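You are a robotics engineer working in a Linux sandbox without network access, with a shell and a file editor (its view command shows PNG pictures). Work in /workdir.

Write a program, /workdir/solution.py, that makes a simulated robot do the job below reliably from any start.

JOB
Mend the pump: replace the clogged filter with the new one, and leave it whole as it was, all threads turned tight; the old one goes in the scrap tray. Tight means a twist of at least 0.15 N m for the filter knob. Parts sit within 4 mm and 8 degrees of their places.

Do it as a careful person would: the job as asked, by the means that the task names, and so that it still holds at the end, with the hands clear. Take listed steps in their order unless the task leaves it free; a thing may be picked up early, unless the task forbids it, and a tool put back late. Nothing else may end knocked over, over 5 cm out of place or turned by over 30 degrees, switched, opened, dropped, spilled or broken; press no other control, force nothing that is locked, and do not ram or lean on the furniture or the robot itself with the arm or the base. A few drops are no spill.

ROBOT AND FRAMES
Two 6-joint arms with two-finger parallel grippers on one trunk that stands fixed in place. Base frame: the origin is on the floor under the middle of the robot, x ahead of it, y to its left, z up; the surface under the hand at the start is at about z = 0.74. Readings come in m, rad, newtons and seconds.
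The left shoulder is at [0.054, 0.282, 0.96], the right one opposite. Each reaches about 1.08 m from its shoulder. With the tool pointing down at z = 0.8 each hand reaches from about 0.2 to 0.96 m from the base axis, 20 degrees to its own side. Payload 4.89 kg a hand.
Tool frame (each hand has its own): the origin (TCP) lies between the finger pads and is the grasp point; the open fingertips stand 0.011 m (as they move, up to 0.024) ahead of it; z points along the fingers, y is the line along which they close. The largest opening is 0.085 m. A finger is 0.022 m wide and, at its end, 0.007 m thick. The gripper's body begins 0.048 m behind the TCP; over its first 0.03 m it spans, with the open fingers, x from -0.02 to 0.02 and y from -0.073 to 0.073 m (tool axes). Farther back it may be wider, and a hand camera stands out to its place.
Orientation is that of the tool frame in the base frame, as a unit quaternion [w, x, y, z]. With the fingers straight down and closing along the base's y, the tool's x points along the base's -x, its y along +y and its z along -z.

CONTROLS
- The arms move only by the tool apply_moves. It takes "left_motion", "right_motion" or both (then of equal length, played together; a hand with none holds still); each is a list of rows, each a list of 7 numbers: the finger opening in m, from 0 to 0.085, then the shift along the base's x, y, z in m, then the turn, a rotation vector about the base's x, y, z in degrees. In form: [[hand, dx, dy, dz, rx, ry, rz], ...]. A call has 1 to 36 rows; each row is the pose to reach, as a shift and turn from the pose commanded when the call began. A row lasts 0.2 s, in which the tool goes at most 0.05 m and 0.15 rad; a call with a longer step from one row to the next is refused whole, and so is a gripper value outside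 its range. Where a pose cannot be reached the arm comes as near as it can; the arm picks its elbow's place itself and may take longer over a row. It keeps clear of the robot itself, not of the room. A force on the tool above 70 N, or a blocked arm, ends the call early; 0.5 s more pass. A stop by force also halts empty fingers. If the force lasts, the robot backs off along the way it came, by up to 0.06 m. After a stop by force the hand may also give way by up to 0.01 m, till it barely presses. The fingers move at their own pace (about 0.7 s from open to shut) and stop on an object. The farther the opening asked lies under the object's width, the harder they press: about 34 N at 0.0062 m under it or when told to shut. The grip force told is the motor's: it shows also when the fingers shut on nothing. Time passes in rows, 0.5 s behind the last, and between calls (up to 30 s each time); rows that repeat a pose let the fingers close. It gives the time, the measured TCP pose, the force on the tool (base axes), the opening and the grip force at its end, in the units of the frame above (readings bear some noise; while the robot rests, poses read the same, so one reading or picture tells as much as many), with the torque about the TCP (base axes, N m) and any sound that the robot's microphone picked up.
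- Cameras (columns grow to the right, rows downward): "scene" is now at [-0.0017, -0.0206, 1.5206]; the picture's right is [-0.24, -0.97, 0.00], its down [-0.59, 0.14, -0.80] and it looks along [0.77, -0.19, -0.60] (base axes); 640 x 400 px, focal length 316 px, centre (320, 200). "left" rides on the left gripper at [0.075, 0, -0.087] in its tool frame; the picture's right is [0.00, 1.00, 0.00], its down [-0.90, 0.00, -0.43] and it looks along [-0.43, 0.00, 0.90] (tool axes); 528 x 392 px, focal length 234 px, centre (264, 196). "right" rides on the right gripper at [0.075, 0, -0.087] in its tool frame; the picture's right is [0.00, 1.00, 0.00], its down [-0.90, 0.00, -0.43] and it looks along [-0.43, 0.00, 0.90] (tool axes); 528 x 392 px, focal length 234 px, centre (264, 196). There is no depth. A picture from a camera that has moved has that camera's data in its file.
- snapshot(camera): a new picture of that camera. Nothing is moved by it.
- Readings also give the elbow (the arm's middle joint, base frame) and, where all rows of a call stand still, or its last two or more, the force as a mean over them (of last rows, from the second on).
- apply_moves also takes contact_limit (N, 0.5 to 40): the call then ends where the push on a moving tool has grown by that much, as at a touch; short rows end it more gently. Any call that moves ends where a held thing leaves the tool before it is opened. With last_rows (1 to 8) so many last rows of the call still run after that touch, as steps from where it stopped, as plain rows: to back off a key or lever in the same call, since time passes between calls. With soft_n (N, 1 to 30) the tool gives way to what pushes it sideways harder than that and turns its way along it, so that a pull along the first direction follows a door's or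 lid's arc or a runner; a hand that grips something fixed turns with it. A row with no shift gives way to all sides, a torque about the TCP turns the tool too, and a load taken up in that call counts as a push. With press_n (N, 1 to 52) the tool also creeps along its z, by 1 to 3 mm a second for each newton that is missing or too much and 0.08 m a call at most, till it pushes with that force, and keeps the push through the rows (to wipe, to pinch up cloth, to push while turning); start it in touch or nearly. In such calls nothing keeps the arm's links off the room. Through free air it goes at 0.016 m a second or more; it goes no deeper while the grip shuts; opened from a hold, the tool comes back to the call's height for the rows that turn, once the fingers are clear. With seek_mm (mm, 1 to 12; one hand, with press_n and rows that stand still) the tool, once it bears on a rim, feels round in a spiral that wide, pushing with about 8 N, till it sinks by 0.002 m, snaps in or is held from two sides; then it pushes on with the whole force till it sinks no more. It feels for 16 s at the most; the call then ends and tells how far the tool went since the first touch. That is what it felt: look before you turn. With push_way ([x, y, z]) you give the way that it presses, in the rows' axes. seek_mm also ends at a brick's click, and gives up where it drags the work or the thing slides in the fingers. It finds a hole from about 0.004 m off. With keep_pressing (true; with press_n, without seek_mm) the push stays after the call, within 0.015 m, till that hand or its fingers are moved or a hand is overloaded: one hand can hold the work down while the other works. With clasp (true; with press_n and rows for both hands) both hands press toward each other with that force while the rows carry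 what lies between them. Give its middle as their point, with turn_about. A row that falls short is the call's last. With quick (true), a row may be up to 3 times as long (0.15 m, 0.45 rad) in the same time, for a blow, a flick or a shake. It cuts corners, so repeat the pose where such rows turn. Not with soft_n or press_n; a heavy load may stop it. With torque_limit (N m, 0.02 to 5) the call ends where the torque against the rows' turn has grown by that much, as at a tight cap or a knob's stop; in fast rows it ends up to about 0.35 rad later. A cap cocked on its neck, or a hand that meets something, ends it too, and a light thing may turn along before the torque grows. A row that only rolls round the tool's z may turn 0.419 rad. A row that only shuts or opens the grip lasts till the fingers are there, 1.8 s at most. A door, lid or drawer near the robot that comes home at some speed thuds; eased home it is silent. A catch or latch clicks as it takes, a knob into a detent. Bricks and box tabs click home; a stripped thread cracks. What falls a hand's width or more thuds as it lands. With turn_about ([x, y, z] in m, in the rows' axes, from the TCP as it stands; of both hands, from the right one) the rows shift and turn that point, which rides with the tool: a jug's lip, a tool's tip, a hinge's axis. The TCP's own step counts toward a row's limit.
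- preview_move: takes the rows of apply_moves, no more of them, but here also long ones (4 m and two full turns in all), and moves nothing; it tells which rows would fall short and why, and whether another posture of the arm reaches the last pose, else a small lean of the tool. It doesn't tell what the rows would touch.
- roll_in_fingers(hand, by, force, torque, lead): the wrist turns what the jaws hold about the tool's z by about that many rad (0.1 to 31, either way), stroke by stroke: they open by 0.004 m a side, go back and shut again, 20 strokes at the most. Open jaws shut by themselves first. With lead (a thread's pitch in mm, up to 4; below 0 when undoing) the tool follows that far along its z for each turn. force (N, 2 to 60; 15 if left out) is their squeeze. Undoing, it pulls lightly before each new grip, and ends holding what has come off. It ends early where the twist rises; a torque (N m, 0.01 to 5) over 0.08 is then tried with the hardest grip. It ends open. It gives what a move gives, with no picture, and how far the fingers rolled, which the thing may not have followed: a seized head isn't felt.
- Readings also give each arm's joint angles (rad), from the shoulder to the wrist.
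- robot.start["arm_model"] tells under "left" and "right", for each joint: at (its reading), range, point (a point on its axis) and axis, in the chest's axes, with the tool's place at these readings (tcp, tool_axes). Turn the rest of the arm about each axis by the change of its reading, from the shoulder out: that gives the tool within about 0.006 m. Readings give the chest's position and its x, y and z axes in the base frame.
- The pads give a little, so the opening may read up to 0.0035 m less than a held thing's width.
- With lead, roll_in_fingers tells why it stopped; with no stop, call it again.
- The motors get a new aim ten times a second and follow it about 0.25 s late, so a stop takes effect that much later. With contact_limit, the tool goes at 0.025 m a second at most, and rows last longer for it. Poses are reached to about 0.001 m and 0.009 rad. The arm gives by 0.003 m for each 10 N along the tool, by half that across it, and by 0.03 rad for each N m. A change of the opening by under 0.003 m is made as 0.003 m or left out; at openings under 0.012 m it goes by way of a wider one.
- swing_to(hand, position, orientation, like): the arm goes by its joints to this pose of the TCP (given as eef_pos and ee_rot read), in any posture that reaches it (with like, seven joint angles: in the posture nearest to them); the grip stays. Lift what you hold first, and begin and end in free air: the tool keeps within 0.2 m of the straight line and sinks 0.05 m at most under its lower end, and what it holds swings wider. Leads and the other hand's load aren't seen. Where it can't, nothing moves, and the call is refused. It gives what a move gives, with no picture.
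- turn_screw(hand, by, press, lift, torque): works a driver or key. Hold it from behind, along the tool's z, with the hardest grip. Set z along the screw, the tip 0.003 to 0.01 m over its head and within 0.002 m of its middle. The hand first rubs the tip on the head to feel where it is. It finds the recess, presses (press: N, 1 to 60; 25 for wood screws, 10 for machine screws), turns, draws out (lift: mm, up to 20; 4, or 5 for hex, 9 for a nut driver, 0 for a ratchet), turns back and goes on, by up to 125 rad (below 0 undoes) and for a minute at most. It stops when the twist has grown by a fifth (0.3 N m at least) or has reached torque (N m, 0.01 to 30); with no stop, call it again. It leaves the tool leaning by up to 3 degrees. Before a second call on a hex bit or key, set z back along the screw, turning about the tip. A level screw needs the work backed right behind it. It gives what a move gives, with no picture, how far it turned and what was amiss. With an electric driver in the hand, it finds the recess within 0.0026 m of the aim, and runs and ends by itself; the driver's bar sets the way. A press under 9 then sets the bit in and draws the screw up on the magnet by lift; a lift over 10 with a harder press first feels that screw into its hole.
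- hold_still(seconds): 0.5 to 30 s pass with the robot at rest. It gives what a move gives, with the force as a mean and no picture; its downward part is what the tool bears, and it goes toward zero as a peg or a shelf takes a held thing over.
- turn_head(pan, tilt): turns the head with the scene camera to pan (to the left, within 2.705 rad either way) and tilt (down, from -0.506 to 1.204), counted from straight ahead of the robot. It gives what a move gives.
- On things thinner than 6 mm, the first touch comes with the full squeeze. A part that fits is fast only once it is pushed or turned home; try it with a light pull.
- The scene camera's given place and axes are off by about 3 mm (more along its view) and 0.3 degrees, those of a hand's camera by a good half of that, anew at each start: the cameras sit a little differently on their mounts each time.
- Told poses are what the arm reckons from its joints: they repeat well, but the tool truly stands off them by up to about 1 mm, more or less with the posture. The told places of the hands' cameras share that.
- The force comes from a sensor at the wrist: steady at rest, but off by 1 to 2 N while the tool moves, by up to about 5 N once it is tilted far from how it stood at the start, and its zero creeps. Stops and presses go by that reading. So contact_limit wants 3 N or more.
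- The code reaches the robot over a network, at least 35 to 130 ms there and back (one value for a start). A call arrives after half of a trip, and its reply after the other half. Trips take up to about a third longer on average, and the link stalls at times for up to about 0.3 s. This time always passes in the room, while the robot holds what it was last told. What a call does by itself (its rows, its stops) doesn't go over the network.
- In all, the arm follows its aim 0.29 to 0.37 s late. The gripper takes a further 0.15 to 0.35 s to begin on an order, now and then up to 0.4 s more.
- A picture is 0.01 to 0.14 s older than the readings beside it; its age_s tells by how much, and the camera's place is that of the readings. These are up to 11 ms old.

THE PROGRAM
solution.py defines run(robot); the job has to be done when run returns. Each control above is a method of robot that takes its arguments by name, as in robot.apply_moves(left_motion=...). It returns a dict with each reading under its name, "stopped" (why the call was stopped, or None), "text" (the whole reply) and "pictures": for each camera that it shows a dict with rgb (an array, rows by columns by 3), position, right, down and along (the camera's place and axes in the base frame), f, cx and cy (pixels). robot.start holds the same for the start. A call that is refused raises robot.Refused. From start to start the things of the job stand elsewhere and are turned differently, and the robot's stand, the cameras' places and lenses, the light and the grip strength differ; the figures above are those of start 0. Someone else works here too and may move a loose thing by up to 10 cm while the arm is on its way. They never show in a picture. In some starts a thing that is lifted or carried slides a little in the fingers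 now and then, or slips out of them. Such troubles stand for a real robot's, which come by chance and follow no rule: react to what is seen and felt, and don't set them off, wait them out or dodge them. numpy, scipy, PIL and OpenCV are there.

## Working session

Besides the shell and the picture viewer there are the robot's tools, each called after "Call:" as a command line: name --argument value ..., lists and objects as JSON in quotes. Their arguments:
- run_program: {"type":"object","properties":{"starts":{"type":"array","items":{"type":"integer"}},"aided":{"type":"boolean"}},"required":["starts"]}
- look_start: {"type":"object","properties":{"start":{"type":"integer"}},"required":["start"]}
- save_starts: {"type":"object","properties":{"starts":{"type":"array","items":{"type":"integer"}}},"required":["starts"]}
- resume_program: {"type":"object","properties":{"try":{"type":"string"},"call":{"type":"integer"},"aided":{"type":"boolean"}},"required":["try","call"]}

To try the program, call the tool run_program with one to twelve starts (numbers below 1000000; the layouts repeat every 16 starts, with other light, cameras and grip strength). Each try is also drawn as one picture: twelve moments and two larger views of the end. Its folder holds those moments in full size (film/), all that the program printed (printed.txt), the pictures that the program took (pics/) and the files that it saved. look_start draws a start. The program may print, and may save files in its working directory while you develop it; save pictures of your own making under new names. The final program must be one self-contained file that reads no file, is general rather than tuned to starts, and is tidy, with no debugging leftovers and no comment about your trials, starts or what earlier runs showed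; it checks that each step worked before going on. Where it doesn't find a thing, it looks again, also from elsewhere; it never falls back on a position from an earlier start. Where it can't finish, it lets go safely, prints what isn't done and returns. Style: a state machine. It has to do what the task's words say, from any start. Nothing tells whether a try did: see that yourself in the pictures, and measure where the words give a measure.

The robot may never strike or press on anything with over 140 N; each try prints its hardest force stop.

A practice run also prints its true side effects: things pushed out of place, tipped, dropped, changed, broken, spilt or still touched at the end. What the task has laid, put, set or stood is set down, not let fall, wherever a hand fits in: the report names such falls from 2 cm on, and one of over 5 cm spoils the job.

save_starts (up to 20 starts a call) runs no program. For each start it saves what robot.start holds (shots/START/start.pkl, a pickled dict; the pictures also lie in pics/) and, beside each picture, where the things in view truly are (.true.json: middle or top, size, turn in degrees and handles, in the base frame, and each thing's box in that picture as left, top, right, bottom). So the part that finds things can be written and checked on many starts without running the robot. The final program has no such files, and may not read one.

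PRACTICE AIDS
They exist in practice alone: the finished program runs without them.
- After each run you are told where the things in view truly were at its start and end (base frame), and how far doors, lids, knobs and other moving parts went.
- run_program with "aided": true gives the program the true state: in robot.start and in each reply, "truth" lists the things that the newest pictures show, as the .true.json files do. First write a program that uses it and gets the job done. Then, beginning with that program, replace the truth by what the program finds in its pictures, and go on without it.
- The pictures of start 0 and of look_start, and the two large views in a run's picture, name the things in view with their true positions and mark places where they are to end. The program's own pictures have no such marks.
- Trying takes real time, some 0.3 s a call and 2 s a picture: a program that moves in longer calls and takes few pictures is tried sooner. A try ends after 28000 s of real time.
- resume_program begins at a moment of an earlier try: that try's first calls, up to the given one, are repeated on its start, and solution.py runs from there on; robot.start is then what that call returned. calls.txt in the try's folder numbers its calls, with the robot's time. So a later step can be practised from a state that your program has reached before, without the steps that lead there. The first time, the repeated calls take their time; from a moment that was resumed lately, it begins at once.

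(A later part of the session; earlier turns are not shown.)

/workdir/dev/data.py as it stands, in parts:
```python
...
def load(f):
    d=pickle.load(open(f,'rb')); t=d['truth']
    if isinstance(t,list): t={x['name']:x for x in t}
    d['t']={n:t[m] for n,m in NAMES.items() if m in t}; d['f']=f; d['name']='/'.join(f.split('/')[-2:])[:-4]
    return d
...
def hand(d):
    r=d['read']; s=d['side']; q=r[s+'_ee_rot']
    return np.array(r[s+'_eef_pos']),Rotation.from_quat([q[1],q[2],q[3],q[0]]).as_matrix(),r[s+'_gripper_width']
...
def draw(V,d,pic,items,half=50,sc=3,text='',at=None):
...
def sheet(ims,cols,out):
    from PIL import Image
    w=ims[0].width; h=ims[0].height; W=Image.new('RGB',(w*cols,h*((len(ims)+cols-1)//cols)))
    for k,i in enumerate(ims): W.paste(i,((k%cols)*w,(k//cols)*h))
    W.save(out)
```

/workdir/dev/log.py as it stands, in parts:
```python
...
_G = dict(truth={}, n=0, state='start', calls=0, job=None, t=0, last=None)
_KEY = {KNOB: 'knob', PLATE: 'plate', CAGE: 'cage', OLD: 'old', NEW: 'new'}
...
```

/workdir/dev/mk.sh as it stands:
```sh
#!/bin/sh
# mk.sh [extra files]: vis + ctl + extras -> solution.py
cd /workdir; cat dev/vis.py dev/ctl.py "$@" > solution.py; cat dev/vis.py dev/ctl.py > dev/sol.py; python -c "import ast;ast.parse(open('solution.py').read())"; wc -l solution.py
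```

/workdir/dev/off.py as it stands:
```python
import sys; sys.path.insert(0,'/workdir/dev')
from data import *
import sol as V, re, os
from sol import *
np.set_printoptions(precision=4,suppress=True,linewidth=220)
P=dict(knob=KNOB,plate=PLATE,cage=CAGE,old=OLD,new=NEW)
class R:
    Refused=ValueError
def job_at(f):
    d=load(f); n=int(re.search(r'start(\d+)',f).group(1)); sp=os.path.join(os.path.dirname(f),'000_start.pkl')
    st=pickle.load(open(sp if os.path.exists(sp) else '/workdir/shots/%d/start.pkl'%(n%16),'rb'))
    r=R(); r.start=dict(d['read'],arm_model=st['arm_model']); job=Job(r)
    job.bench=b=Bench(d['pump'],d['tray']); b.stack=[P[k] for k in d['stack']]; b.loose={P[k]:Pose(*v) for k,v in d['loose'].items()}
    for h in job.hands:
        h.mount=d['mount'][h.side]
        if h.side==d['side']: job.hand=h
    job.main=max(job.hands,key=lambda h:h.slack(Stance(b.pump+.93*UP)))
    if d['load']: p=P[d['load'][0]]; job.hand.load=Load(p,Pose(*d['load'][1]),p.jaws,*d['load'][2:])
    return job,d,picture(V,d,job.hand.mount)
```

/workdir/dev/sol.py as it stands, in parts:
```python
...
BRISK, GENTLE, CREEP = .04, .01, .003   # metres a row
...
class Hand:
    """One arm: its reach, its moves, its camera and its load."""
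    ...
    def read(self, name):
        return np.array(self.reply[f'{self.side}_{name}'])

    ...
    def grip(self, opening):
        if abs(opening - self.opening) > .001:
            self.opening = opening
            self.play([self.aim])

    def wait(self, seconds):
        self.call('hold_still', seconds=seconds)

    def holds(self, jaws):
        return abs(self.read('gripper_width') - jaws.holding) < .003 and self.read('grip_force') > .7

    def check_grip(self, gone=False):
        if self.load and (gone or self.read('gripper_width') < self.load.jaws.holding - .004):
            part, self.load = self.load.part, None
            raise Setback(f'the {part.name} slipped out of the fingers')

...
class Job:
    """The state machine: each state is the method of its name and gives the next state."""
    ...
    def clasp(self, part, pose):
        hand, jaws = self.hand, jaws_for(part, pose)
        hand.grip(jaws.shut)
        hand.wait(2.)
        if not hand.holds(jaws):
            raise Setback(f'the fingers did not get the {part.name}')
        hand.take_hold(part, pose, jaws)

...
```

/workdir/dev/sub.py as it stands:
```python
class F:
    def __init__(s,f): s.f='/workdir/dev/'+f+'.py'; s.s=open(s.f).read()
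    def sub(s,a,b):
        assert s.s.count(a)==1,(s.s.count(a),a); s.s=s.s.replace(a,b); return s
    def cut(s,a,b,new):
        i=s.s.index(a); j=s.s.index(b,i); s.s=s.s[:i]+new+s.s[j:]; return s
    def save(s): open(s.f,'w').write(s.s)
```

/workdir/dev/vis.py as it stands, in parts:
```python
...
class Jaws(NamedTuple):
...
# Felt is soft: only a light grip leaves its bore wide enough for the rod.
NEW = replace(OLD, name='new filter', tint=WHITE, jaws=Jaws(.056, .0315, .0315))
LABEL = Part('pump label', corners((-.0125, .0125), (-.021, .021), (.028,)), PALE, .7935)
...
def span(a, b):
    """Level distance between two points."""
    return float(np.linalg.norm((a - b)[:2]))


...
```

```bash
cd /workdir && cat > /tmp/ed.py <<'E'
import sys; sys.path.insert(0,'/workdir/dev')
from sub import F
F('vis').sub('Jaws(.056, .0315, .0315)','Jaws(.056, .0322, .0315)').save()
F('ctl').sub('''    def holds(self, jaws):''','''    def shut(self, jaws):
        """Shut the fingers on a part; a light grip is taken anew until its opening is right."""
        opening = jaws.shut
        for tries_left in (3, 2, 1, 0):
            self.grip(opening)
            self.wait(2.)
            error = jaws.holding - self.read('gripper_width')
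            if jaws is not NEW.jaws or abs(error) < .001 or not tries_left:
                return
            opening += error / 2
            self.grip(jaws.open)

    def holds(self, jaws):''').sub('''        hand.grip(jaws.shut)
        hand.wait(2.)
        if not hand.holds(jaws):''','''        hand.shut(jaws)
        if not hand.holds(jaws):''').save()
E
python /tmp/ed.py
cat > dev/drill.py <<'E'


# ======== drill: let parts go on the way, to practise the recovery
_G['quiet'] = True
_move = Hand.move
def _drill_move(self, way, pace=GENTLE, **options):
    job = _G['job']
    if 'rng' not in _G:
        _G['rng'] = rng = np.random.default_rng(int(abs(self.robot.start['pictures']['scene']['position'][0]) * 1e7) + SEED)
        _G['drops'] = [DROPS[i] for i in rng.choice(len(DROPS), NDROPS, replace=False)]
        print('drill', _G['drops'])
    key = self.load and (_KEY[self.load.part], _G['state'])
    if key in _G['drops'] and options.get('contact_limit') == 10 and len(way) > 4:
        near = [i for i, s in enumerate(way) if NEAR < span(s.position, job.bench.pump) < FAR]
        if near:
            _G['drops'].remove(key); i = _G['rng'].choice(near)
            _move(self, way[:i + 1], pace, **options)
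            shut = self.opening; print('   DROP', key, (self.position - job.bench.pump).round(3))
            self.grip(self.load.jaws.holding + .012); self.wait(.5); self.grip(shut)
            self.check_grip(True)
    return _move(self, way, pace, **options)
Hand.move = _drill_move
MOST = Job.MOST_SETBACKS = 10
E
cat > dev/d1.py <<'E'
DROPS = [('knob', 'park'), ('plate', 'park'), ('cage', 'park'), ('old', 'scrap'), ('new', 'fit'), ('cage', 'fit'), ('plate', 'fit'), ('knob', 'fit')]
NDROPS, NEAR, FAR, SEED = 3, .015, .11, 0
E
dev/mk.sh dev/log.py dev/drill.py dev/d1.py
```

```text
1405 solution.py
```

Call:
run_program --starts '[32,33,34,35,36,37]' --aided true

```text
start 32: the program ran to its end; ended at 804 s after 291 calls; force stops 0; side effects: none; picture: runs/021_start32/film.png
truly, at the start (base frame, m): new filter middle [0.799, 0.189, 0.771], turned 55.0 degrees; filter cage middle [0.781, -0.03, 0.833], turned -90.0 degrees; filter end plate middle [0.781, -0.03, 0.859], turned -90.0 degrees; filter knob middle [0.781, -0.03, 0.875], turned -90.0 degrees; clogged filter middle [0.781, -0.03, 0.831], turned -90.0 degrees; pump scrap top [0.801, -0.215, 0.758], turned -90.0 degrees; scrap tray middle [0.801, -0.215, 0.765], turned -90.0 degrees; small yellow t-shirt middle [0.899, -0.451, 0.772], its own corners (two of the hem, then the upper outer ends) [[0.82, -0.456, 0.741], [0.892, -0.447, 0.741], [0.948, -0.549, 0.741], [0.844, -0.374, 0.741]], the middle of its top edge [0.983, -0.473, 0.745], 20% lying open; bath water pump middle [0.795, -0.03, 0.812], turned -90.0 degrees; slate service board middle [0.781, -0.03, 0.759], turned -90.0 degrees
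truly, at the end (base frame, m): new filter middle [0.782, -0.03, 0.831], turned 26.0 degrees; filter cage middle [0.781, -0.03, 0.833], turned -115.0 degrees; filter end plate middle [0.781, -0.03, 0.859], turned -112.0 degrees; filter knob middle [0.781, -0.03, 0.875], turned -30.0 degrees; clogged filter middle [0.805, -0.215, 0.776], turned 90.0 degrees; pump scrap top [0.801, -0.215, 0.758], turned -90.0 degrees
re it was
RECOVER #249 t615 p78 
inspect p79 ['new', 'cage', 'plate'] [ 0.7811 -0.0302] err [ 0.1 -0.2  0. ] tilt 0
SEARCH #255 t631 p79 knob
   sight p80 knob 0.88 [ 0.589 -0.039  0.749] [0. 0. 1.] err [-0.8  0.6  0. ] tilt 0 next 0.60
inspect p81 ['new', 'cage', 'plate'] [ 0.7809 -0.0303] err [-0.1 -0.3  0. ] tilt 0
FETCH #259 t637 p81 
   sight p82 knob 0.84 [ 0.59  -0.04   0.749] [0. 0. 1.] err [0.  0.1 0. ] tilt 0 next 0.50
   hold knob right yaw 0 tilt 0 0.0296 33.9 [  0.4117   0.2942 -16.2993] err [ 0.7  0.8 -0. ] tilt 0
   load p85 shift 0.2   err [0.6 0.7 0.2] tilt 0
FIT #269 t651 p85 knob
   load p86 shift 0.2   err [ 0.8 -0.2 -0.4] tilt 0
TIGHTEN #274 t667 p86 
   tight True yaw -6
inspect p87 ['new', 'cage', 'plate', 'knob'] [ 0.7808 -0.0301] err [-0.2 -0.1  0. ] tilt 0
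FINISH #288 t797 p87 
   sight p88 old 0.94 [ 0.803 -0.214  0.777] [ 1.   -0.01  0.  ] err [-1.9  0.7  1. ] tilt 90 next 0.94
The pump is mended and the clogged filter is in the scrap tray.
END t804 cpu 20

start 33: the program ran to its end; ended at 933 s after 367 calls; force stops 0; side effects: pump cage on the floor; picture: runs/021_start33/film.png
truly, at the start (base frame, m): new filter middle [0.816, 0.189, 0.771], turned -90.0 degrees; filter cage middle [0.781, -0.03, 0.833], turned -90.0 degrees; filter end plate middle [0.781, -0.03, 0.859], turned -90.0 degrees; filter knob middle [0.781, -0.03, 0.875], turned -90.0 degrees; clogged filter middle [0.781, -0.03, 0.831], turned -90.0 degrees; pump scrap top [0.801, -0.215, 0.758], turned -90.0 degrees; scrap tray middle [0.801, -0.215, 0.765], turned -90.0 degrees; bath water pump middle [0.795, -0.03, 0.812], turned -90.0 degrees
truly, at the end (base frame, m): new filter middle [0.781, -0.03, 0.831], turned -90.0 degrees; filter end plate middle [0.541, -0.21, 0.747], turned -131.0 degrees; filter knob middle [0.63, -0.029, 0.749], turned -90.0 degrees; clogged filter middle [0.808, -0.217, 0.776], turned 89.0 degrees; pump scrap top [0.801, -0.215, 0.758], turned -90.0 degrees
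 cage 0.38 [0.697 0.185 0.778] [-0.02  1.    0.  ] err [ 645.9 1068.2  753.5] tilt 90 next 0.38
   sight p128 cage 0.34 [ 0.835 -0.009  0.778] [0. 1. 0.] err [784.1 873.5 753.5] tilt 90 next 0.34
   sight p129 cage 0.34 [0.725 0.564 0.764] [1.   0.01 0.  ] err [ 673.8 1446.8  739.5] tilt 90 next 0.34
   sight p130 cage 0.40 [ 0.89  -0.221  0.764] [ 1.   -0.07  0.  ] err [839.1 661.7 739.5] tilt 90 next 0.40
   sight p131 cage 0.38 [ 0.883 -0.518  0.764] [1.   0.01 0.  ] err [832.3 365.1 739.5] tilt 90 next 0.38
   sight p132 cage 0.53 [ 0.809 -0.219  0.782] [ 1.   -0.01  0.  ] err [757.7 663.5 757.5] tilt 90 next 0.53
inspect p133 ['new'] [ 0.7809 -0.0298] err [-0.1  0.2  0. ] tilt 0
FETCH #363 t920 p133 
   sight p134 cage 0.32 [ 0.784 -0.232  0.782] [ 1.   -0.01  0.  ] err [732.7 651.3 757.5] tilt 90 next 0.31
Setback: the cage is not where it was
Giving up: too many setbacks. Not done: fitting the cage, fitting the end plate, fitting the knob, tightening the knob.
END t933 cpu 134

start 34: the program ran to its end; ended at 889 s after 363 calls; force stops 0; side effects: none; picture: runs/021_start34/film.png
truly, at the start (base frame, m): new filter middle [0.784, 0.14, 0.771], turned -61.0 degrees; filter cage middle [0.731, -0.03, 0.833], turned -90.0 degrees; filter end plate middle [0.731, -0.03, 0.859], turned -90.0 degrees; filter knob middle [0.731, -0.03, 0.875], turned -90.0 degrees; clogged filter middle [0.731, -0.03, 0.831], turned -90.0 degrees; pump scrap top [0.751, -0.215, 0.758], turned -90.0 degrees
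truly, at the end (base frame, m): new filter middle [0.731, -0.03, 0.831], turned -56.0 degrees; filter cage middle [0.731, -0.03, 0.833], turned -89.0 degrees; filter end plate middle [0.732, -0.03, 0.859], turned -89.0 degrees; filter knob middle [0.647, -0.029, 0.763], turned -16.0 degrees; clogged filter middle [0.755, -0.214, 0.775], turned -179.0 degrees; pump scrap top [0.751, -0.215, 0.758], turned -90.0 degrees
 t834 p110 knob
   sight p111 knob 0.53 [ 0.76  -0.152  0.77 ] [-0.23 -0.97  0.  ] err [ 113.  -123.4    6.5] tilt 0 next 0.49
   sight p112 knob 0.57 [ 0.748 -0.15   0.77 ] [0.17 0.99 0.  ] err [ 100.9 -121.     6.5] tilt 0 next 0.50
   sight p113 knob 0.53 [ 0.648 -0.008  0.77 ] [0.79 0.61 0.  ] err [ 1.4 21.5  6.5] tilt 0 next 0.48
   sight p114 knob 0.52 [ 0.639 -0.013  0.77 ] [0.12 0.99 0.  ] err [-8.5 16.5  6.5] tilt 0 next 0.46
   sight p115 knob 0.49 [ 0.846 -0.644  0.756] [0.38 0.93 0.  ] err [ 198.8 -614.7   -7.5] tilt 0 next 0.48
   sight p116 knob 0.70 [ 0.756 -0.288  0.77 ] [-0.2  -0.98  0.  ] err [ 108.6 -259.2    6.5] tilt 0 next 0.69
inspect p117 ['new', 'cage', 'plate'] [ 0.7316 -0.0303] err [ 0.6 -0.3  0. ] tilt 0
FETCH #359 t875 p117 
   sight p118 knob 0.36 [ 0.778 -0.286  0.763] [0. 0. 1.] err [ 131.3 -257.3    0. ] tilt 0 next 0.35
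Setback: the knob is not where it was
Giving up: too many setbacks. Not done: fitting the knob, tightening the knob.
END t889 cpu 94

start 35: the program ran to its end; ended at 1360 s after 578 calls; force stops 0; side effects: pressed on accordion with the arm or base; picture: runs/021_start35/film.png
truly, at the start (base frame, m): new filter middle [0.896, 0.093, 0.771], turned 16.0 degrees; filter cage middle [0.831, -0.03, 0.833], turned -90.0 degrees; filter end plate middle [0.831, -0.03, 0.859], turned -90.0 degrees; filter knob middle [0.831, -0.03, 0.875], turned -90.0 degrees; clogged filter middle [0.831, -0.03, 0.831], turned -90.0 degrees; pump scrap top [0.851, -0.215, 0.758], turned -90.0 degrees; bath water pump middle [0.845, -0.03, 0.812], turned -90.0 degrees
truly, at the end (base frame, m): new filter middle [0.832, -0.029, 0.831], turned 22.0 degrees; filter cage middle [0.832, -0.029, 0.833], turned -72.0 degrees; filter end plate middle [0.832, -0.029, 0.859], turned 75.0 degrees; filter knob middle [0.776, -0.037, 0.769], turned -99.0 degrees; clogged filter middle [0.855, -0.216, 0.775], turned -89.0 degrees; pump scrap top [0.851, -0.215, 0.758], turned -90.0 degrees
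] [ 0.8315 -0.0292] err [0.5 0.8 0. ] tilt 0
SEARCH #548 t1265 p149 knob
   sight p150 knob 0.61 [ 0.867 -0.147  0.77 ] [-0.06  1.    0.  ] err [  90.8 -109.8    0.5] tilt 130 next 0.49
   sight p151 knob 0.52 [ 0.903 -0.213  0.763] [0. 0. 1.] err [ 127.4 -175.9   -6. ] tilt 130 next 0.50
   sight p152 knob 0.70 [0.987 0.552 0.756] [ 0.8 -0.6  0. ] err [210.7 589.3 -13.5] tilt 130 next 0.57
inspect p153 ['new', 'cage', 'plate'] [ 0.8314 -0.0292] err [0.4 0.8 0. ] tilt 0
FETCH #558 t1292 p153 
Setback: the hand did not get where it was sent
RECOVER #560 t1303 p153 
inspect p154 ['new', 'cage', 'plate'] [ 0.8312 -0.029 ] err [0.2 1.  0. ] tilt 0
FETCH #566 t1318 p154 
Setback: the hand did not get where it was sent
RECOVER #568 t1328 p154 
inspect p155 ['new', 'cage', 'plate'] [ 0.8309 -0.0289] err [-0.1  1.1  0. ] tilt 0
FETCH #574 t1343 p155 
Setback: the hand did not get where it was sent
Giving up: too many setbacks. Not done: fitting the knob, tightening the knob.
END t1360 cpu 55

start 36: the program ran to its end; ended at 692 s after 235 calls; force stops 0; side effects: none; picture: runs/021_start36/film.png
truly, at the start (base frame, m): new filter middle [0.837, 0.256, 0.771], turned -136.0 degrees; filter cage middle [0.781, 0.07, 0.833], turned -90.0 degrees; filter end plate middle [0.781, 0.07, 0.859], turned -90.0 degrees; filter knob middle [0.781, 0.07, 0.875], turned -90.0 degrees; clogged filter middle [0.781, 0.07, 0.831], turned -90.0 degrees; pump scrap top [0.801, -0.115, 0.758], turned -90.0 degrees; scrap tray middle [0.801, -0.115, 0.765], turned -90.0 degrees
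truly, at the end (base frame, m): new filter middle [0.78, 0.071, 0.831], turned -137.0 degrees; filter cage middle [0.781, 0.071, 0.833], turned -75.0 degrees; filter end plate middle [0.781, 0.07, 0.859], turned -90.0 degrees; filter knob middle [0.781, 0.07, 0.875], turned -93.0 degrees; clogged filter middle [0.804, -0.117, 0.775], turned -88.0 degrees; pump scrap top [0.801, -0.115, 0.758], turned -90.0 degrees
60 knob 0.88 [0.722 0.072 0.763] [0. 0. 1.] err [-0.8  0.6  0. ] tilt 0 next 0.73
   hold knob left yaw 0 tilt 24 0.03 31.8 [ -1.5954   0.2492 -20.1846] err [-0.2  0.2 -0. ] tilt 0
   load p63 shift 0.2   err [ 0.6  0.2 -0. ] tilt 0
PARK #198 t509 p63 knob
inspect p64 ['new', 'cage', 'plate'] [0.7805 0.071 ] err [0.5 1.  0. ] tilt 0
FETCH #204 t523 p64 
   sight p65 knob 0.87 [0.63  0.072 0.749] [0. 0. 1.] err [0.3 0.6 0. ] tilt 0 next 0.53
   hold knob left yaw 0 tilt 0 0.03 33.0 [  0.8527   0.47   -17.0011] err [ 0.8  0.  -0. ] tilt 0
   load p68 shift 0.3   err [ 1.2 -0.3  0.5] tilt 0
FIT #214 t537 p68 knob
   load p69 shift 0.7   err [ 0.5  0.2 -0.3] tilt 0
TIGHTEN #219 t552 p69 
   tight True yaw -3
inspect p70 ['new', 'cage', 'plate', 'knob'] [0.7804 0.0707] err [-0.6  0.7  0. ] tilt 0
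FINISH #232 t684 p70 
   sight p71 old 0.97 [ 0.803 -0.115  0.775] [0. 0. 1.] err [-0.6  1.7  0. ] tilt 0 next 0.65
The pump is mended and the clogged filter is in the scrap tray.
END t692 cpu 16

start 37: the program ran to its end; ended at 1112 s after 482 calls; force stops 0; side effects: none; picture: runs/021_start37/film.png
truly, at the start (base frame, m): new filter middle [0.805, -0.094, 0.771], turned 103.0 degrees; filter cage middle [0.731, -0.03, 0.833], turned -90.0 degrees; filter end plate middle [0.731, -0.03, 0.859], turned -90.0 degrees; filter knob middle [0.731, -0.03, 0.875], turned -90.0 degrees; clogged filter middle [0.731, -0.03, 0.831], turned -90.0 degrees; pump scrap top [0.751, -0.215, 0.758], turned -90.0 degrees; scrap tray middle [0.751, -0.215, 0.765], turned -90.0 degrees; small yellow t-shirt middle [0.849, -0.451, 0.772], its own corners (two of the hem, then the upper outer ends) [[0.77, -0.456, 0.741], [0.842, -0.447, 0.741], [0.898, -0.549, 0.741], [0.794, -0.374, 0.741]], the middle of its top edge [0.933, -0.473, 0.745], 20% lying open; bath water pump middle [0.745, -0.03, 0.812], turned -90.0 degrees
truly, at the end (base frame, m): new filter middle [0.731, -0.03, 0.831], turned -164.0 degrees; filter cage middle [0.731, -0.03, 0.833], turned -112.0 degrees; filter end plate middle [0.731, -0.029, 0.859], turned -90.0 degrees; filter knob middle [0.665, -0.03, 0.763], turned -90.0 degrees; clogged filter middle [0.754, -0.216, 0.775], turned -90.0 degrees; pump scrap top [0.751, -0.215, 0.758], turned -90.0 degrees
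294] err [-0.7  0.6  0. ] tilt 0
FETCH #447 t1042 p149 
   sight p150 plate 0.98 [0.581 0.06  0.747] [0. 0. 1.] err [0.2 0.2 0. ] tilt 0 next 0.67
   hold plate right yaw 0 tilt 0 0.026 38.0 [ -1.0253   0.0238 -22.0052] err [-0.5 -0.2 -0. ] tilt 0
   load p153 shift 0.3   err [-0.8 -0.2 -0.5] tilt 0
FIT #457 t1057 p153 end plate
   load p154 shift 0.6   err [-0.5  0.5 -0. ] tilt 0
   miss end plate [-0.2  0.3]
   seated True -0.3
inspect p155 ['new', 'cage', 'plate'] [ 0.7307 -0.0292] err [-0.3  0.8  0. ] tilt 0
FETCH #466 t1079 p155 
   sight p156 knob 0.89 [ 0.578 -0.03   0.749] [0. 0. 1.] err [-0.5  0.1  0. ] tilt 0 next 0.51
   hold knob right yaw 0 tilt 0 0.0301 33.2 [  0.7395   0.0032 -16.5981] err [0.2 0.3 0. ] tilt 0
   load p159 shift 0.5   err [0.4 0.4 0.1] tilt 0
FIT #476 t1093 p159 knob
   DROP ('knob', 'fit') [-0.066 -0.001  0.888]
Setback: the knob slipped out of the fingers
Giving up: too many setbacks. Not done: fitting the knob, tightening the knob.
END t1112 cpu 115
```

```bash
cd /workdir && cat > dev/brief.sh <<'E'
#!/bin/sh
# brief.sh run : the log without the routine lines
grep -vE "^inspect|^   (load|miss|seated True|cage hangs|main|tight)|^RECOVER|^(FIND|CALIB|UNSCREW|TAKE_OFF|TIGHTEN|FINISH)|^ *$" runs/$1/printed.txt | sed -E 's/ +/ /g; s/\[ /[/g; s/ \]/]/g; s/ next .*//; s/Setback: the/!!/; s/ #[0-9]+ t[0-9]+ p[0-9]+//' | cut -c1-130
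E
chmod +x dev/brief.sh; dev/brief.sh 021_start32; echo; dev/brief.sh 021_start37 | head -120
```

```text
drill [('plate', 'fit'), ('knob', 'park'), ('old', 'scrap')]
SEARCH new filter
 sight p8 new 0.97 [0.798 0.19 0.771] [0. 0. 1.] err [-0.7 0.5 0.] tilt 0
 hold knob right yaw 169 tilt 1 0.0299 40.3 [1.8525 -0.2807 -18.0203] err [-0.6 0.2 -0.4] tilt 2
PARK knob
 DROP ('knob', 'park') [-0.097 -0. 0.823]
!! knob slipped out of the fingers
SEARCH knob
 sight p13 knob 0.83 [0.824 0.2 0.77] [-1. -0.02 0.] err [231. 238.9 20.5] tilt 0
 hold plate right yaw 0 tilt 0 0.026 35.6 [-0.3789 0.246 -22.1008] err [-0.4 -0.4 -0.] tilt 0
PARK end plate
 hold cage right yaw 0 tilt 0 0.0468 19.6 [-0.1337 -0.0215 -18.499] err [-0.3 -0.2 0.] tilt 0
PARK cage
 hold old right yaw 0 tilt 0 0.0281 23.1 [-0.4636 -0.1463 -18.8975] err [-0.3 0.2 0.] tilt 0
SCRAP clogged filter
 DROP ('old', 'scrap') [0.007 -0.05 0.918]
!! clogged filter slipped out of the fingers
SEARCH clogged filter
 sight p28 old 0.78 [0.779 -0.094 0.773] [-0. 1. 0.] err [-2. 1.1 1.] tilt 90
SCRAP 
 sight p30 old 0.87 [0.781 -0.094 0.773] [-0. 1. 0.] err [-0.2 0.6 1.] tilt 90
 hold old right yaw -90 tilt -12 0.0265 17.9 [0.2823 -0.8045 -18.4424] err [-0.7 1.1 1.] tilt 90
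FETCH 
 sight p35 new 0.93 [0.798 0.188 0.771] [0. 0. 1.] err [-0.8 -0.8 0.] tilt 0
 hold new left yaw 30 tilt 0 0.032 2.3 [-1.4116 0.0544 -17.5947] err [-2.1 -1. 0.] tilt 0
PARK new filter
FETCH 
 sight p40 new 0.96 [0.633 -0.12 0.757] [0. 0. 1.] err [0.4 0.4 0.] tilt 0
 hold new right yaw 0 tilt 0 0.032 2.2 [-0.157 -0.0781 -18.3993] err [0. 0.1 0.] tilt 0
FIT new filter
PARK new filter
FETCH 
 sight p46 new 0.97 [0.631 -0.12 0.757] [0. 0. 1.] err [0.5 -0.5 0.] tilt 0
 hold new right yaw -0 tilt 0 0.032 2.4 [-0.276 -0.1501 -18.4982] err [-0. -0.5 0.] tilt 0
FIT new filter
FETCH 
 sight p53 cage 0.91 [0.612 0.144 0.759] [0. 0. 1.] err [0. -0.5 0.] tilt 0
 sight p54 cage 0.85 [0.612 0.143 0.759] [0. 0. 1.] err [0.2 -0.6 0.] tilt 0
 hold cage right yaw 0 tilt 0 0.0463 19.9 [-1.184 -0.0569 -18.2994] err [-0.2 0. 0.] tilt 0
FIT cage
FETCH 
 sight p60 plate 0.87 [0.632 -0.03 0.747] [0. 0. 1.] err [0.1 -0.6 0.] tilt 0
 hold plate right yaw 0 tilt 0 0.0255 31.6 [-0.7607 0.1058 -21.8] err [-0.6 0.2 0.] tilt 0
FIT end plate
 DROP ('plate', 'fit') [-0.074 -0. 0.891]
!! end plate slipped out of the fingers
SEARCH end plate
 sight p65 plate 0.98 [0.706 -0.03 0.761] [0. 0. 1.] err [-0.4 -0.1 0.] tilt 0
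FETCH 
 sight p67 plate 0.94 [0.705 -0.031 0.761] [0. 0. 1.] err [-0.5 -0.6 0.] tilt 0
 hold plate right yaw 0 tilt 12 0.0239 24.1 [-1.3946 0.0295 -23.6212] err [-0.4 -0.1 0.] tilt 0
PARK end plate
FETCH 
 sight p72 plate 0.83 [0.63 -0.03 0.747] [0. 0. 1.] err [-0.2 -0.1 0.] tilt 0
 hold plate right yaw 0 tilt 0 0.0239 24.4 [0.2722 -0.1002 -21.6997] err [-0.9 -0. 0.] tilt 0
FIT end plate
FETCH 
 sight p78 knob 0.45 [0.88 0.054 0.77] [0.01 1. 0.] err [289.6 94. 20.5] tilt 0
!! knob is not where it was
SEARCH knob
 sight p80 knob 0.88 [0.589 -0.039 0.749] [0. 0. 1.] err [-0.8 0.6 0.] tilt 0
FETCH 
 sight p82 knob 0.84 [0.59 -0.04 0.749] [0. 0. 1.] err [0. 0.1 0.] tilt 0
 hold knob right yaw 0 tilt 0 0.0296 33.9 [0.4117 0.2942 -16.2993] err [0.7 0.8 -0.] tilt 0
FIT knob
 sight p88 old 0.94 [0.803 -0.214 0.777] [1. -0.01 0.] err [-1.9 0.7 1.] tilt 90
The pump is mended and the clogged filter is in the scrap tray.
END t804 cpu 20

drill [('knob', 'fit'), ('cage', 'fit'), ('cage', 'park')]
SEARCH new filter
 sight p8 new 0.87 [0.803 -0.094 0.771] [0. 0. 1.] err [-1.7 0.3 0.] tilt 0
 hold knob right yaw 169 tilt -0 0.0301 38.8 [-0.2689 -0.2247 -17.5075] err [-1.1 0.2 0.6] tilt 2
PARK knob
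 hold plate right yaw 0 tilt 0 0.026 38.2 [-0.1503 0.2441 -22.199] err [-0. 0.7 0.] tilt 0
PARK end plate
 hold cage right yaw 0 tilt 0 0.0468 26.1 [0.0628 0.2251 -18.1] err [-0.2 0.1 0.] tilt 0
PARK cage
 DROP ('cage', 'park') [-0.04 -0.024 0.917]
!! cage slipped out of the fingers
SEARCH cage
 sight p22 cage 0.32 [0.582 0.052 0.759] [0. 0. 1.] err [165.7 -81. -5.] tilt 90
 sight p23 cage 0.85 [0.415 0.134 0.764] [0.85 0.53 0.] err [-1.1 0.7 -0.5] tilt 90
 hold old right yaw 0 tilt 0 0.0276 24.0 [0.3941 0.7866 -19.3011] err [-0.6 1. -0.] tilt 0
SCRAP clogged filter
FETCH 
 sight p29 new 0.98 [0.805 -0.094 0.771] [0. 0. 1.] err [-0.4 0.2 0.] tilt 0
 hold new right yaw -90 tilt 0 0.0325 2.1 [-0.4373 -0.3592 -18.9019] err [-0.7 0.5 -0.] tilt 0
FIT new filter
FETCH 
 sight p36 cage 0.93 [0.416 0.134 0.764] [-0.85 -0.52 0.] err [0.1 0.6 -0.5] tilt 90
STAND_UP cage
 hold cage right yaw 32 tilt 35 0.0453 19.2 [1.633 0.0539 -12.955] err [-0.5 0.2 0.5] tilt 90
FETCH 
 sight p40 cage 0.86 [0.416 0.134 0.759] [0. 0. 1.] err [-0.2 0.7 0.] tilt 0
 hold cage right yaw 0 tilt 0 0.0456 18.8 [-0.4012 -0.1176 -17.9992] err [-0.1 -0.1 0.] tilt 0
FIT cage
 DROP ('cage', 'fit') [-0.06 0.031 0.919]
!! cage slipped out of the fingers
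SEARCH cage
 sight p45 cage 0.92 [0.606 0.012 0.759] [0. 0. -1.] err [-63.8 11.3 -142.] tilt 0
FETCH 
 sight p47 cage 0.97 [0.607 0.012 0.759] [0. 0. -1.] err [-63. 10.8 -142.] tilt 0
STAND_UP cage
 hold cage right yaw 15 tilt 0 0.0456 18.0 [-0.482 0.0521 -17.9999] err [-0.2 -0.1 0.] tilt 180
FETCH 
 sight p51 cage 0.92 [0.491 -0.209 0.759] [0. 0. -1.] err [-0.1 -0.1 0.] tilt 180
STAND_UP cage
 hold cage right yaw -30 tilt 35 0.0456 18.6 [-4.6821 -0.2015 -12.9471] err [-0.6 -0.1 0.] tilt 180
FETCH 
 sight p55 cage 0.54 [0.49 -0.212 0.764] [-0.87 0.49 0.] err [-0.4 0. -0.5] tilt 90
 sight p56 cage 0.63 [0.489 -0.212 0.764] [0.87 -0.5 0.] err [-0.7 -0.2 -0.5] tilt 90
STAND_UP cage
 hold cage right yaw -30 tilt -55 0.0468 22.2 [-4.1706 0.0938 -13.4577] err [0. 0.7 0.5] tilt 90
FETCH 
 sight p60 cage 0.94 [0.489 -0.212 0.759] [0. 0. -1.] err [-0. -0.1 0.] tilt 180
STAND_UP cage
 hold cage right yaw -30 tilt 35 0.0468 22.2 [-4.0254 -0.1747 -12.4293] err [-0.2 0.4 0.] tilt 180
FETCH 
 sight p64 cage 0.72 [0.494 -0.202 0.764] [-0.87 0.49 0.] err [0.2 0.6 0.5] tilt 90
 sight p65 cage 0.54 [0.494 -0.202 0.764] [0.87 -0.49 0.] err [0. 0.6 0.5] tilt 90
STAND_UP cage
 hold cage right yaw -30 tilt -55 0.0468 22.0 [-4.166 -0.077 -13.0067] err [0.1 0.5 0.5] tilt 90
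FETCH 
 sight p69 cage 0.94 [0.494 -0.203 0.759] [0. 0. -1.] err [0.1 0.4 0.] tilt 180
STAND_UP cage
 hold cage right yaw -30 tilt 35 0.0468 22.4 [-3.8229 -0.0487 -13.0775] err [0.2 0.3 -0.] tilt 180
FETCH 
 sight p73 cage 0.73 [0.501 -0.191 0.764] [-0.87 0.5 0.] err [0.2 0.8 -0.5] tilt 90
 sight p74 cage 0.48 [0.501 -0.191 0.764] [-0.87 0.5 0.] err [-0. 0.7 -0.5] tilt 90
!! cage is not where it was
SEARCH cage
 sight p76 cage 0.54 [0.731 -0.219 0.782] [1. -0.02 0.] err [229.9 -27.4 17.5] tilt 90
 sight p77 cage 0.57 [0.5 -0.191 0.764] [-0.87 0.5 0.] err [-0.7 0.9 -0.5] tilt 90
 sight p78 cage 0.32 [0.873 0.552 0.764] [0.06 1. 0.] err [371.7 744. -0.5] tilt 90
 sight p79 cage 0.31 [0.664 0.553 0.764] [0.04 1. 0.] err [163.1 744.7 -0.5] tilt 90
 sight p80 cage 0.59 [0.838 -0.219 0.764] [-0.02 1. 0.] err [337. -27.2 -0.5] tilt 90
 sight p81 cage 0.76 [0.5 -0.191 0.764] [-0.87 0.49 0.] err [-0.7 0.8 -0.5] tilt 90
FETCH 
 sight p83 cage 0.39 [0.501 -0.191 0.764] [0.87 -0.5 0.] err [0. 0.6 -0.5] tilt 90
!! cage is not where it was
SEARCH cage
 sight p85 cage 0.53 [0.731 -0.219 0.782] [1. -0.02 0.] err [229.5 -27.1 17.5] tilt 90
 sight p86 cage 0.45 [0.5 -0.191 0.764] [-0.87 0.5 0.] err [-0.8 0.8 -0.5] tilt 90
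 sight p87 cage 0.33 [0.873 0.552 0.764] [0.05 1. 0.] err [371.8 744. -0.5] tilt 90
 sight p88 cage 0.34 [0.669 0.559 0.764] [1. 0. 0.] err [167.9 751.5 -0.5] tilt 90
 sight p89 cage 0.49 [0.837 -0.218 0.764] [0.04 1. 0.] err [336.1 -26.1 -0.5] tilt 90
 sight p90 cage 0.65 [0.5 -0.191 0.764] [-0.86 0.5 0.] err [-0.6 0.7 -0.5] tilt 90
FETCH 
 sight p92 cage 0.23 [0.561 -0.092 0.764] [0.05 1. 0.] err [59.8 100.2 -0.5] tilt 90
!! cage is not where it was
SEARCH cage
 sight p94 cage 0.51 [0.731 -0.219 0.782] [1. -0.01 0.] err [230.1 -27.2 17.5] tilt 90
 sight p95 cage 0.36 [0.646 -0.156 0.778] [-0.01 1. 0.] err [145.2 35.7 13.5] tilt 90
 sight p96 cage 0.28 [0.859 0.559 0.764] [1. -0. 0.] err [357.7 750.7 -0.5] tilt 90
 sight p97 cage 0.34 [0.669 0.559 0.764] [1. 0. 0.] err [168. 751.3 -0.5] tilt 90
 sight p98 cage 0.52 [0.838 -0.219 0.764] [0. 1. 0.] err [337.1 -26.6 -0.5] tilt 90
 sight p99 cage 0.49 [0.5 -0.191 0.764] [-0.87 0.5 0.] err [-0.9 0.9 -0.5] tilt 90
 sight p100 cage 0.52 [0.731 -0.22 0.782] [1. -0.02 0.] err [229.7 -27.7 17.5] tilt 90
FETCH 
 sight p102 cage 0.44 [0.73 -0.231 0.782] [-0.02 1. 0.] err [229.2 -39.1 17.5] tilt 90
!! cage is not where it was
SEARCH cage
 sight p104 cage 0.37 [0.731 -0.219 0.782] [1. -0.02 0.] err [230.3 -27.3 17.5] tilt 90
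 sight p105 cage 0.67 [0.5 -0.191 0.764] [-0.87 0.5 0.] err [-0.9 0.8 -0.5] tilt 90
FETCH 
 sight p107 cage 0.50 [0.501 -0.191 0.764] [0.87 -0.5 0.] err [0.2 0.8 -0.5] tilt 90
!! cage is not where it was
SEARCH cage
 sight p109 cage 0.41 [0.731 -0.219 0.782] [1. -0.02 0.] err [229.8 -27.5 17.5] tilt 90
 sight p110 cage 0.59 [0.5 -0.191 0.764] [-0.86 0.5 0.] err [-0.8 0.8 -0.5] tilt 90
 sight p111 cage 0.30 [0.873 0.552 0.764] [0.06 1. 0.] err [372.2 744.4 -0.5] tilt 90
 sight p112 cage 0.32 [0.664 0.553 0.764] [0.04 1. 0.] err [163.4 745. -0.5] tilt 90
 sight p113 cage 0.48 [0.837 -0.219 0.764] [-0. 1. 0.] err [335.8 -27. -0.5] tilt 90
 sight p114 cage 0.79 [0.5 -0.191 0.764] [-0.86 0.5 0.] err [-1. 0.9 -0.5] tilt 90
FETCH 
 sight p116 cage 0.33 [0.501 -0.191 0.764] [0.87 -0.5 0.] err [0.1 0.5 -0.5] tilt 90
!! cage is not where it was
SEARCH cage
 sight p118 cage 0.39 [0.73 -0.184 0.782] [0.01 -1. 0.] err [228.9 7.8 17.5] tilt 90
 sight p119 cage 0.46 [0.5 -0.191 0.764] [-0.86 0.5 0.] err [-0.8 0.9 -0.5] tilt 90
 sight p120 cage 0.31 [0.873 0.552 0.764] [0.06 1. 0.] err [372.1 743.9 -0.5] tilt 90
 sight p121 cage 0.31 [0.664 0.553 0.764] [0.04 1. 0.] err [162.9 744.7 -0.5] tilt 90
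 sight p122 cage 0.50 [0.837 -0.218 0.764] [0.04 1. 0.] err [336.3 -26. -0.5] tilt 90
 sight p123 cage 0.66 [0.5 -0.191 0.764] [-0.87 0.5 0.] err [-0.6 0.9 -0.5] tilt 90
FETCH 
 sight p125 cage 0.21 [0.559 -0.12 0.764] [0.08 1. 0.] err [58.1 72. -0.5] tilt 90
!! cage is not where it was
SEARCH cage
```

```bash
cd /workdir && dev/brief.sh 021_start34 | grep -A22 "DROP ('knob" | cut -c1-110; echo; dev/brief.sh 021_start35 | grep -E -A7 "DROP" | cut -c1-110 | head -60;  dev/brief.sh 021_start36 | grep -E -A6 "DROP" | cut -c1-110; dev/brief.sh 021_start33 | grep -E -A3 "DROP" | cut -c1-110
```

```text
 DROP ('knob', 'park') [-0.084 0.001 0.863]
!! knob slipped out of the fingers
SEARCH knob
 sight p13 knob 0.64 [0.645 -0.028 0.77] [0.98 -0.18 0.] err [-2.4 0.7 6.5] tilt 0
 sight p14 knob 0.77 [0.643 -0.029 0.77] [1. 0.01 0.] err [-3.8 -0.2 6.5] tilt 0
 hold plate right yaw 0 tilt 0 0.026 28.5 [-0.5071 0.6268 -21.6] err [-0.1 1.1 0.] tilt 0
PARK end plate
 hold cage right yaw 0 tilt 0 0.0468 17.5 [-1.0577 0.1681 -18.0979] err [-0.2 0.3 0.] tilt 0
PARK cage
 hold old right yaw 0 tilt 0 0.0281 20.4 [0.065 0.0143 -18.9002] err [0.2 -0.3 0.] tilt 0
SCRAP clogged filter
 DROP ('old', 'scrap') [0.009 -0.062 0.906]
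!! clogged filter slipped out of the fingers
SEARCH clogged filter
 sight p29 old 0.88 [0.74 -0.092 0.771] [0. 0. 1.] err [1.1 0.2 0.] tilt 0
SCRAP 
 sight p31 old 0.79 [0.74 -0.093 0.771] [0. 0. 1.] err [1.5 -0.9 0.] tilt 0
 hold old right yaw 90 tilt 12 0.0281 20.2 [-0.9842 0.0463 -21.1737] err [0.5 -0.6 0.] tilt 0
FETCH 
 sight p36 new 0.93 [0.694 0.166 0.771] [0. 0. 1.] err [-0.7 0.3 0.] tilt 0
 sight p37 new 0.99 [0.696 0.166 0.771] [0. 0. 1.] err [1. 0.4 0.] tilt 0
 hold new right yaw 0 tilt 0 0.0325 2.5 [-0.662 0.2763 -18.7987] err [0.8 0.8 0.] tilt 0
FIT new filter

 DROP ('plate', 'park') [-0.04 0.024 0.947]
!! end plate slipped out of the fingers
SEARCH cage
 sight p17 cage 0.96 [0.688 0.021 0.759] [0. 0. -1.] err [0.3 1.2 0.] tilt 180
SEARCH end plate
 sight p19 plate 0.50 [0.688 0.024 0.747] [0. 0. -1.] err [133.8 -175.9 -17.] tilt 108
 sight p20 plate 0.99 [0.59 0.22 0.747] [0. 0. -1.] err [35.6 20.4 -17.] tilt 108
 hold old right yaw 0 tilt 0 0.0276 24.7 [0.4408 0.7905 -19.7042] err [-0.2 1.3 -0.] tilt 0
--
 DROP ('new', 'fit') [-0.051 -0.013 0.917]
!! new filter slipped out of the fingers
SEARCH new filter
 sight p37 new 0.98 [0.752 0.005 0.773] [0.99 0.15 0.] err [-143.5 -87.9 2.] tilt 0
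FETCH 
 sight p39 new 0.96 [0.752 0.005 0.773] [0.99 0.14 0.] err [-144.1 -87.8 2.] tilt 0
STAND_UP new filter
 hold new right yaw 8 tilt 12 0.0318 1.9 [-2.147 -0.0341 -17.1263] err [-145.5 -88.1 2.] tilt 0
--
 DROP ('knob', 'fit') [-0.035 -0. 0.908]
!! knob slipped out of the fingers
SEARCH knob
 sight p133 knob 0.61 [0.867 -0.147 0.77] [0.19 0.98 0.] err [90.8 -109.6 0.5] tilt 130
 sight p134 knob 0.68 [0.842 -0.152 0.77] [-0.28 -0.96 0.] err [66.2 -114.6 0.5] tilt 130
FETCH 
 sight p136 knob 0.37 [0.907 -0.217 0.77] [-0.99 0.12 0.] err [131. -180.2 0.5] tilt 130
!! knob is not where it was
 DROP ('cage', 'park') [-0.09 -0.054 0.837]
!! cage slipped out of the fingers
SEARCH cage
 sight p22 cage 0.91 [0.691 0.018 0.773] [0. 0. 1.] err [-0.2 0.8 0.] tilt 0
 hold old left yaw 0 tilt 0 0.0276 23.7 [-0.2231 0.2337 -19.2007] err [-0.3 0.5 -0.] tilt 0
SCRAP clogged filter
PARK clogged filter
--
 DROP ('knob', 'fit') [-0.057 -0. 0.907]
!! knob slipped out of the fingers
SEARCH knob
 sight p57 knob 0.66 [0.73 0.075 0.763] [0. 0. 1.] err [6.9 4. 0.] tilt 0
FETCH 
 sight p59 knob 0.64 [0.723 0.071 0.763] [0. 0. 1.] err [-0.3 0.2 0.] tilt 0
 sight p60 knob 0.88 [0.722 0.072 0.763] [0. 0. 1.] err [-0.8 0.6 0.] tilt 0
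 DROP ('plate', 'park') [-0.02 0.012 0.947]
!! end plate slipped out of the fingers
SEARCH cage
 sight p17 cage 0.61 [0.704 0.021 0.773] [0. 0. 1.] err [653.1 903.9 749.] tilt 90
--
 DROP ('old', 'scrap') [0.005 -0.037 0.918]
!! clogged filter slipped out of the fingers
SEARCH clogged filter
 sight p31 old 0.80 [0.779 -0.091 0.773] [-0.07 1. 0.] err [-0.5 0.7 1.] tilt 90
```

```bash
cd /workdir && cat > /tmp/v4.py <<'E'
import sys; sys.path.insert(0,'/workdir/dev')
from off import *
import glob
ims=[]
for r,n,k in [(34,12,'knob'),(34,13,'knob'),(34,14,'knob'),(35,132,'knob'),(35,133,'knob'),(36,59,'knob'),(37,56,'cage'),(37,55,'cage'),(37,83,'cage'),(37,36,'cage'),(37,77,'cage'),(37,47,'cage')]:
    f=glob.glob('/workdir/runs/021_start%d/%03d_*.pkl'%(r,n))[0]
    job,d,pic=job_at(f); c=np.array(d['t'][k]['centre'])
    ims.append(draw(V,d,pic,[],60,2.2,at=c))
sheet(ims,6,'/tmp/a.png')
E
python /tmp/v4.py
```

```text
(no output)
```

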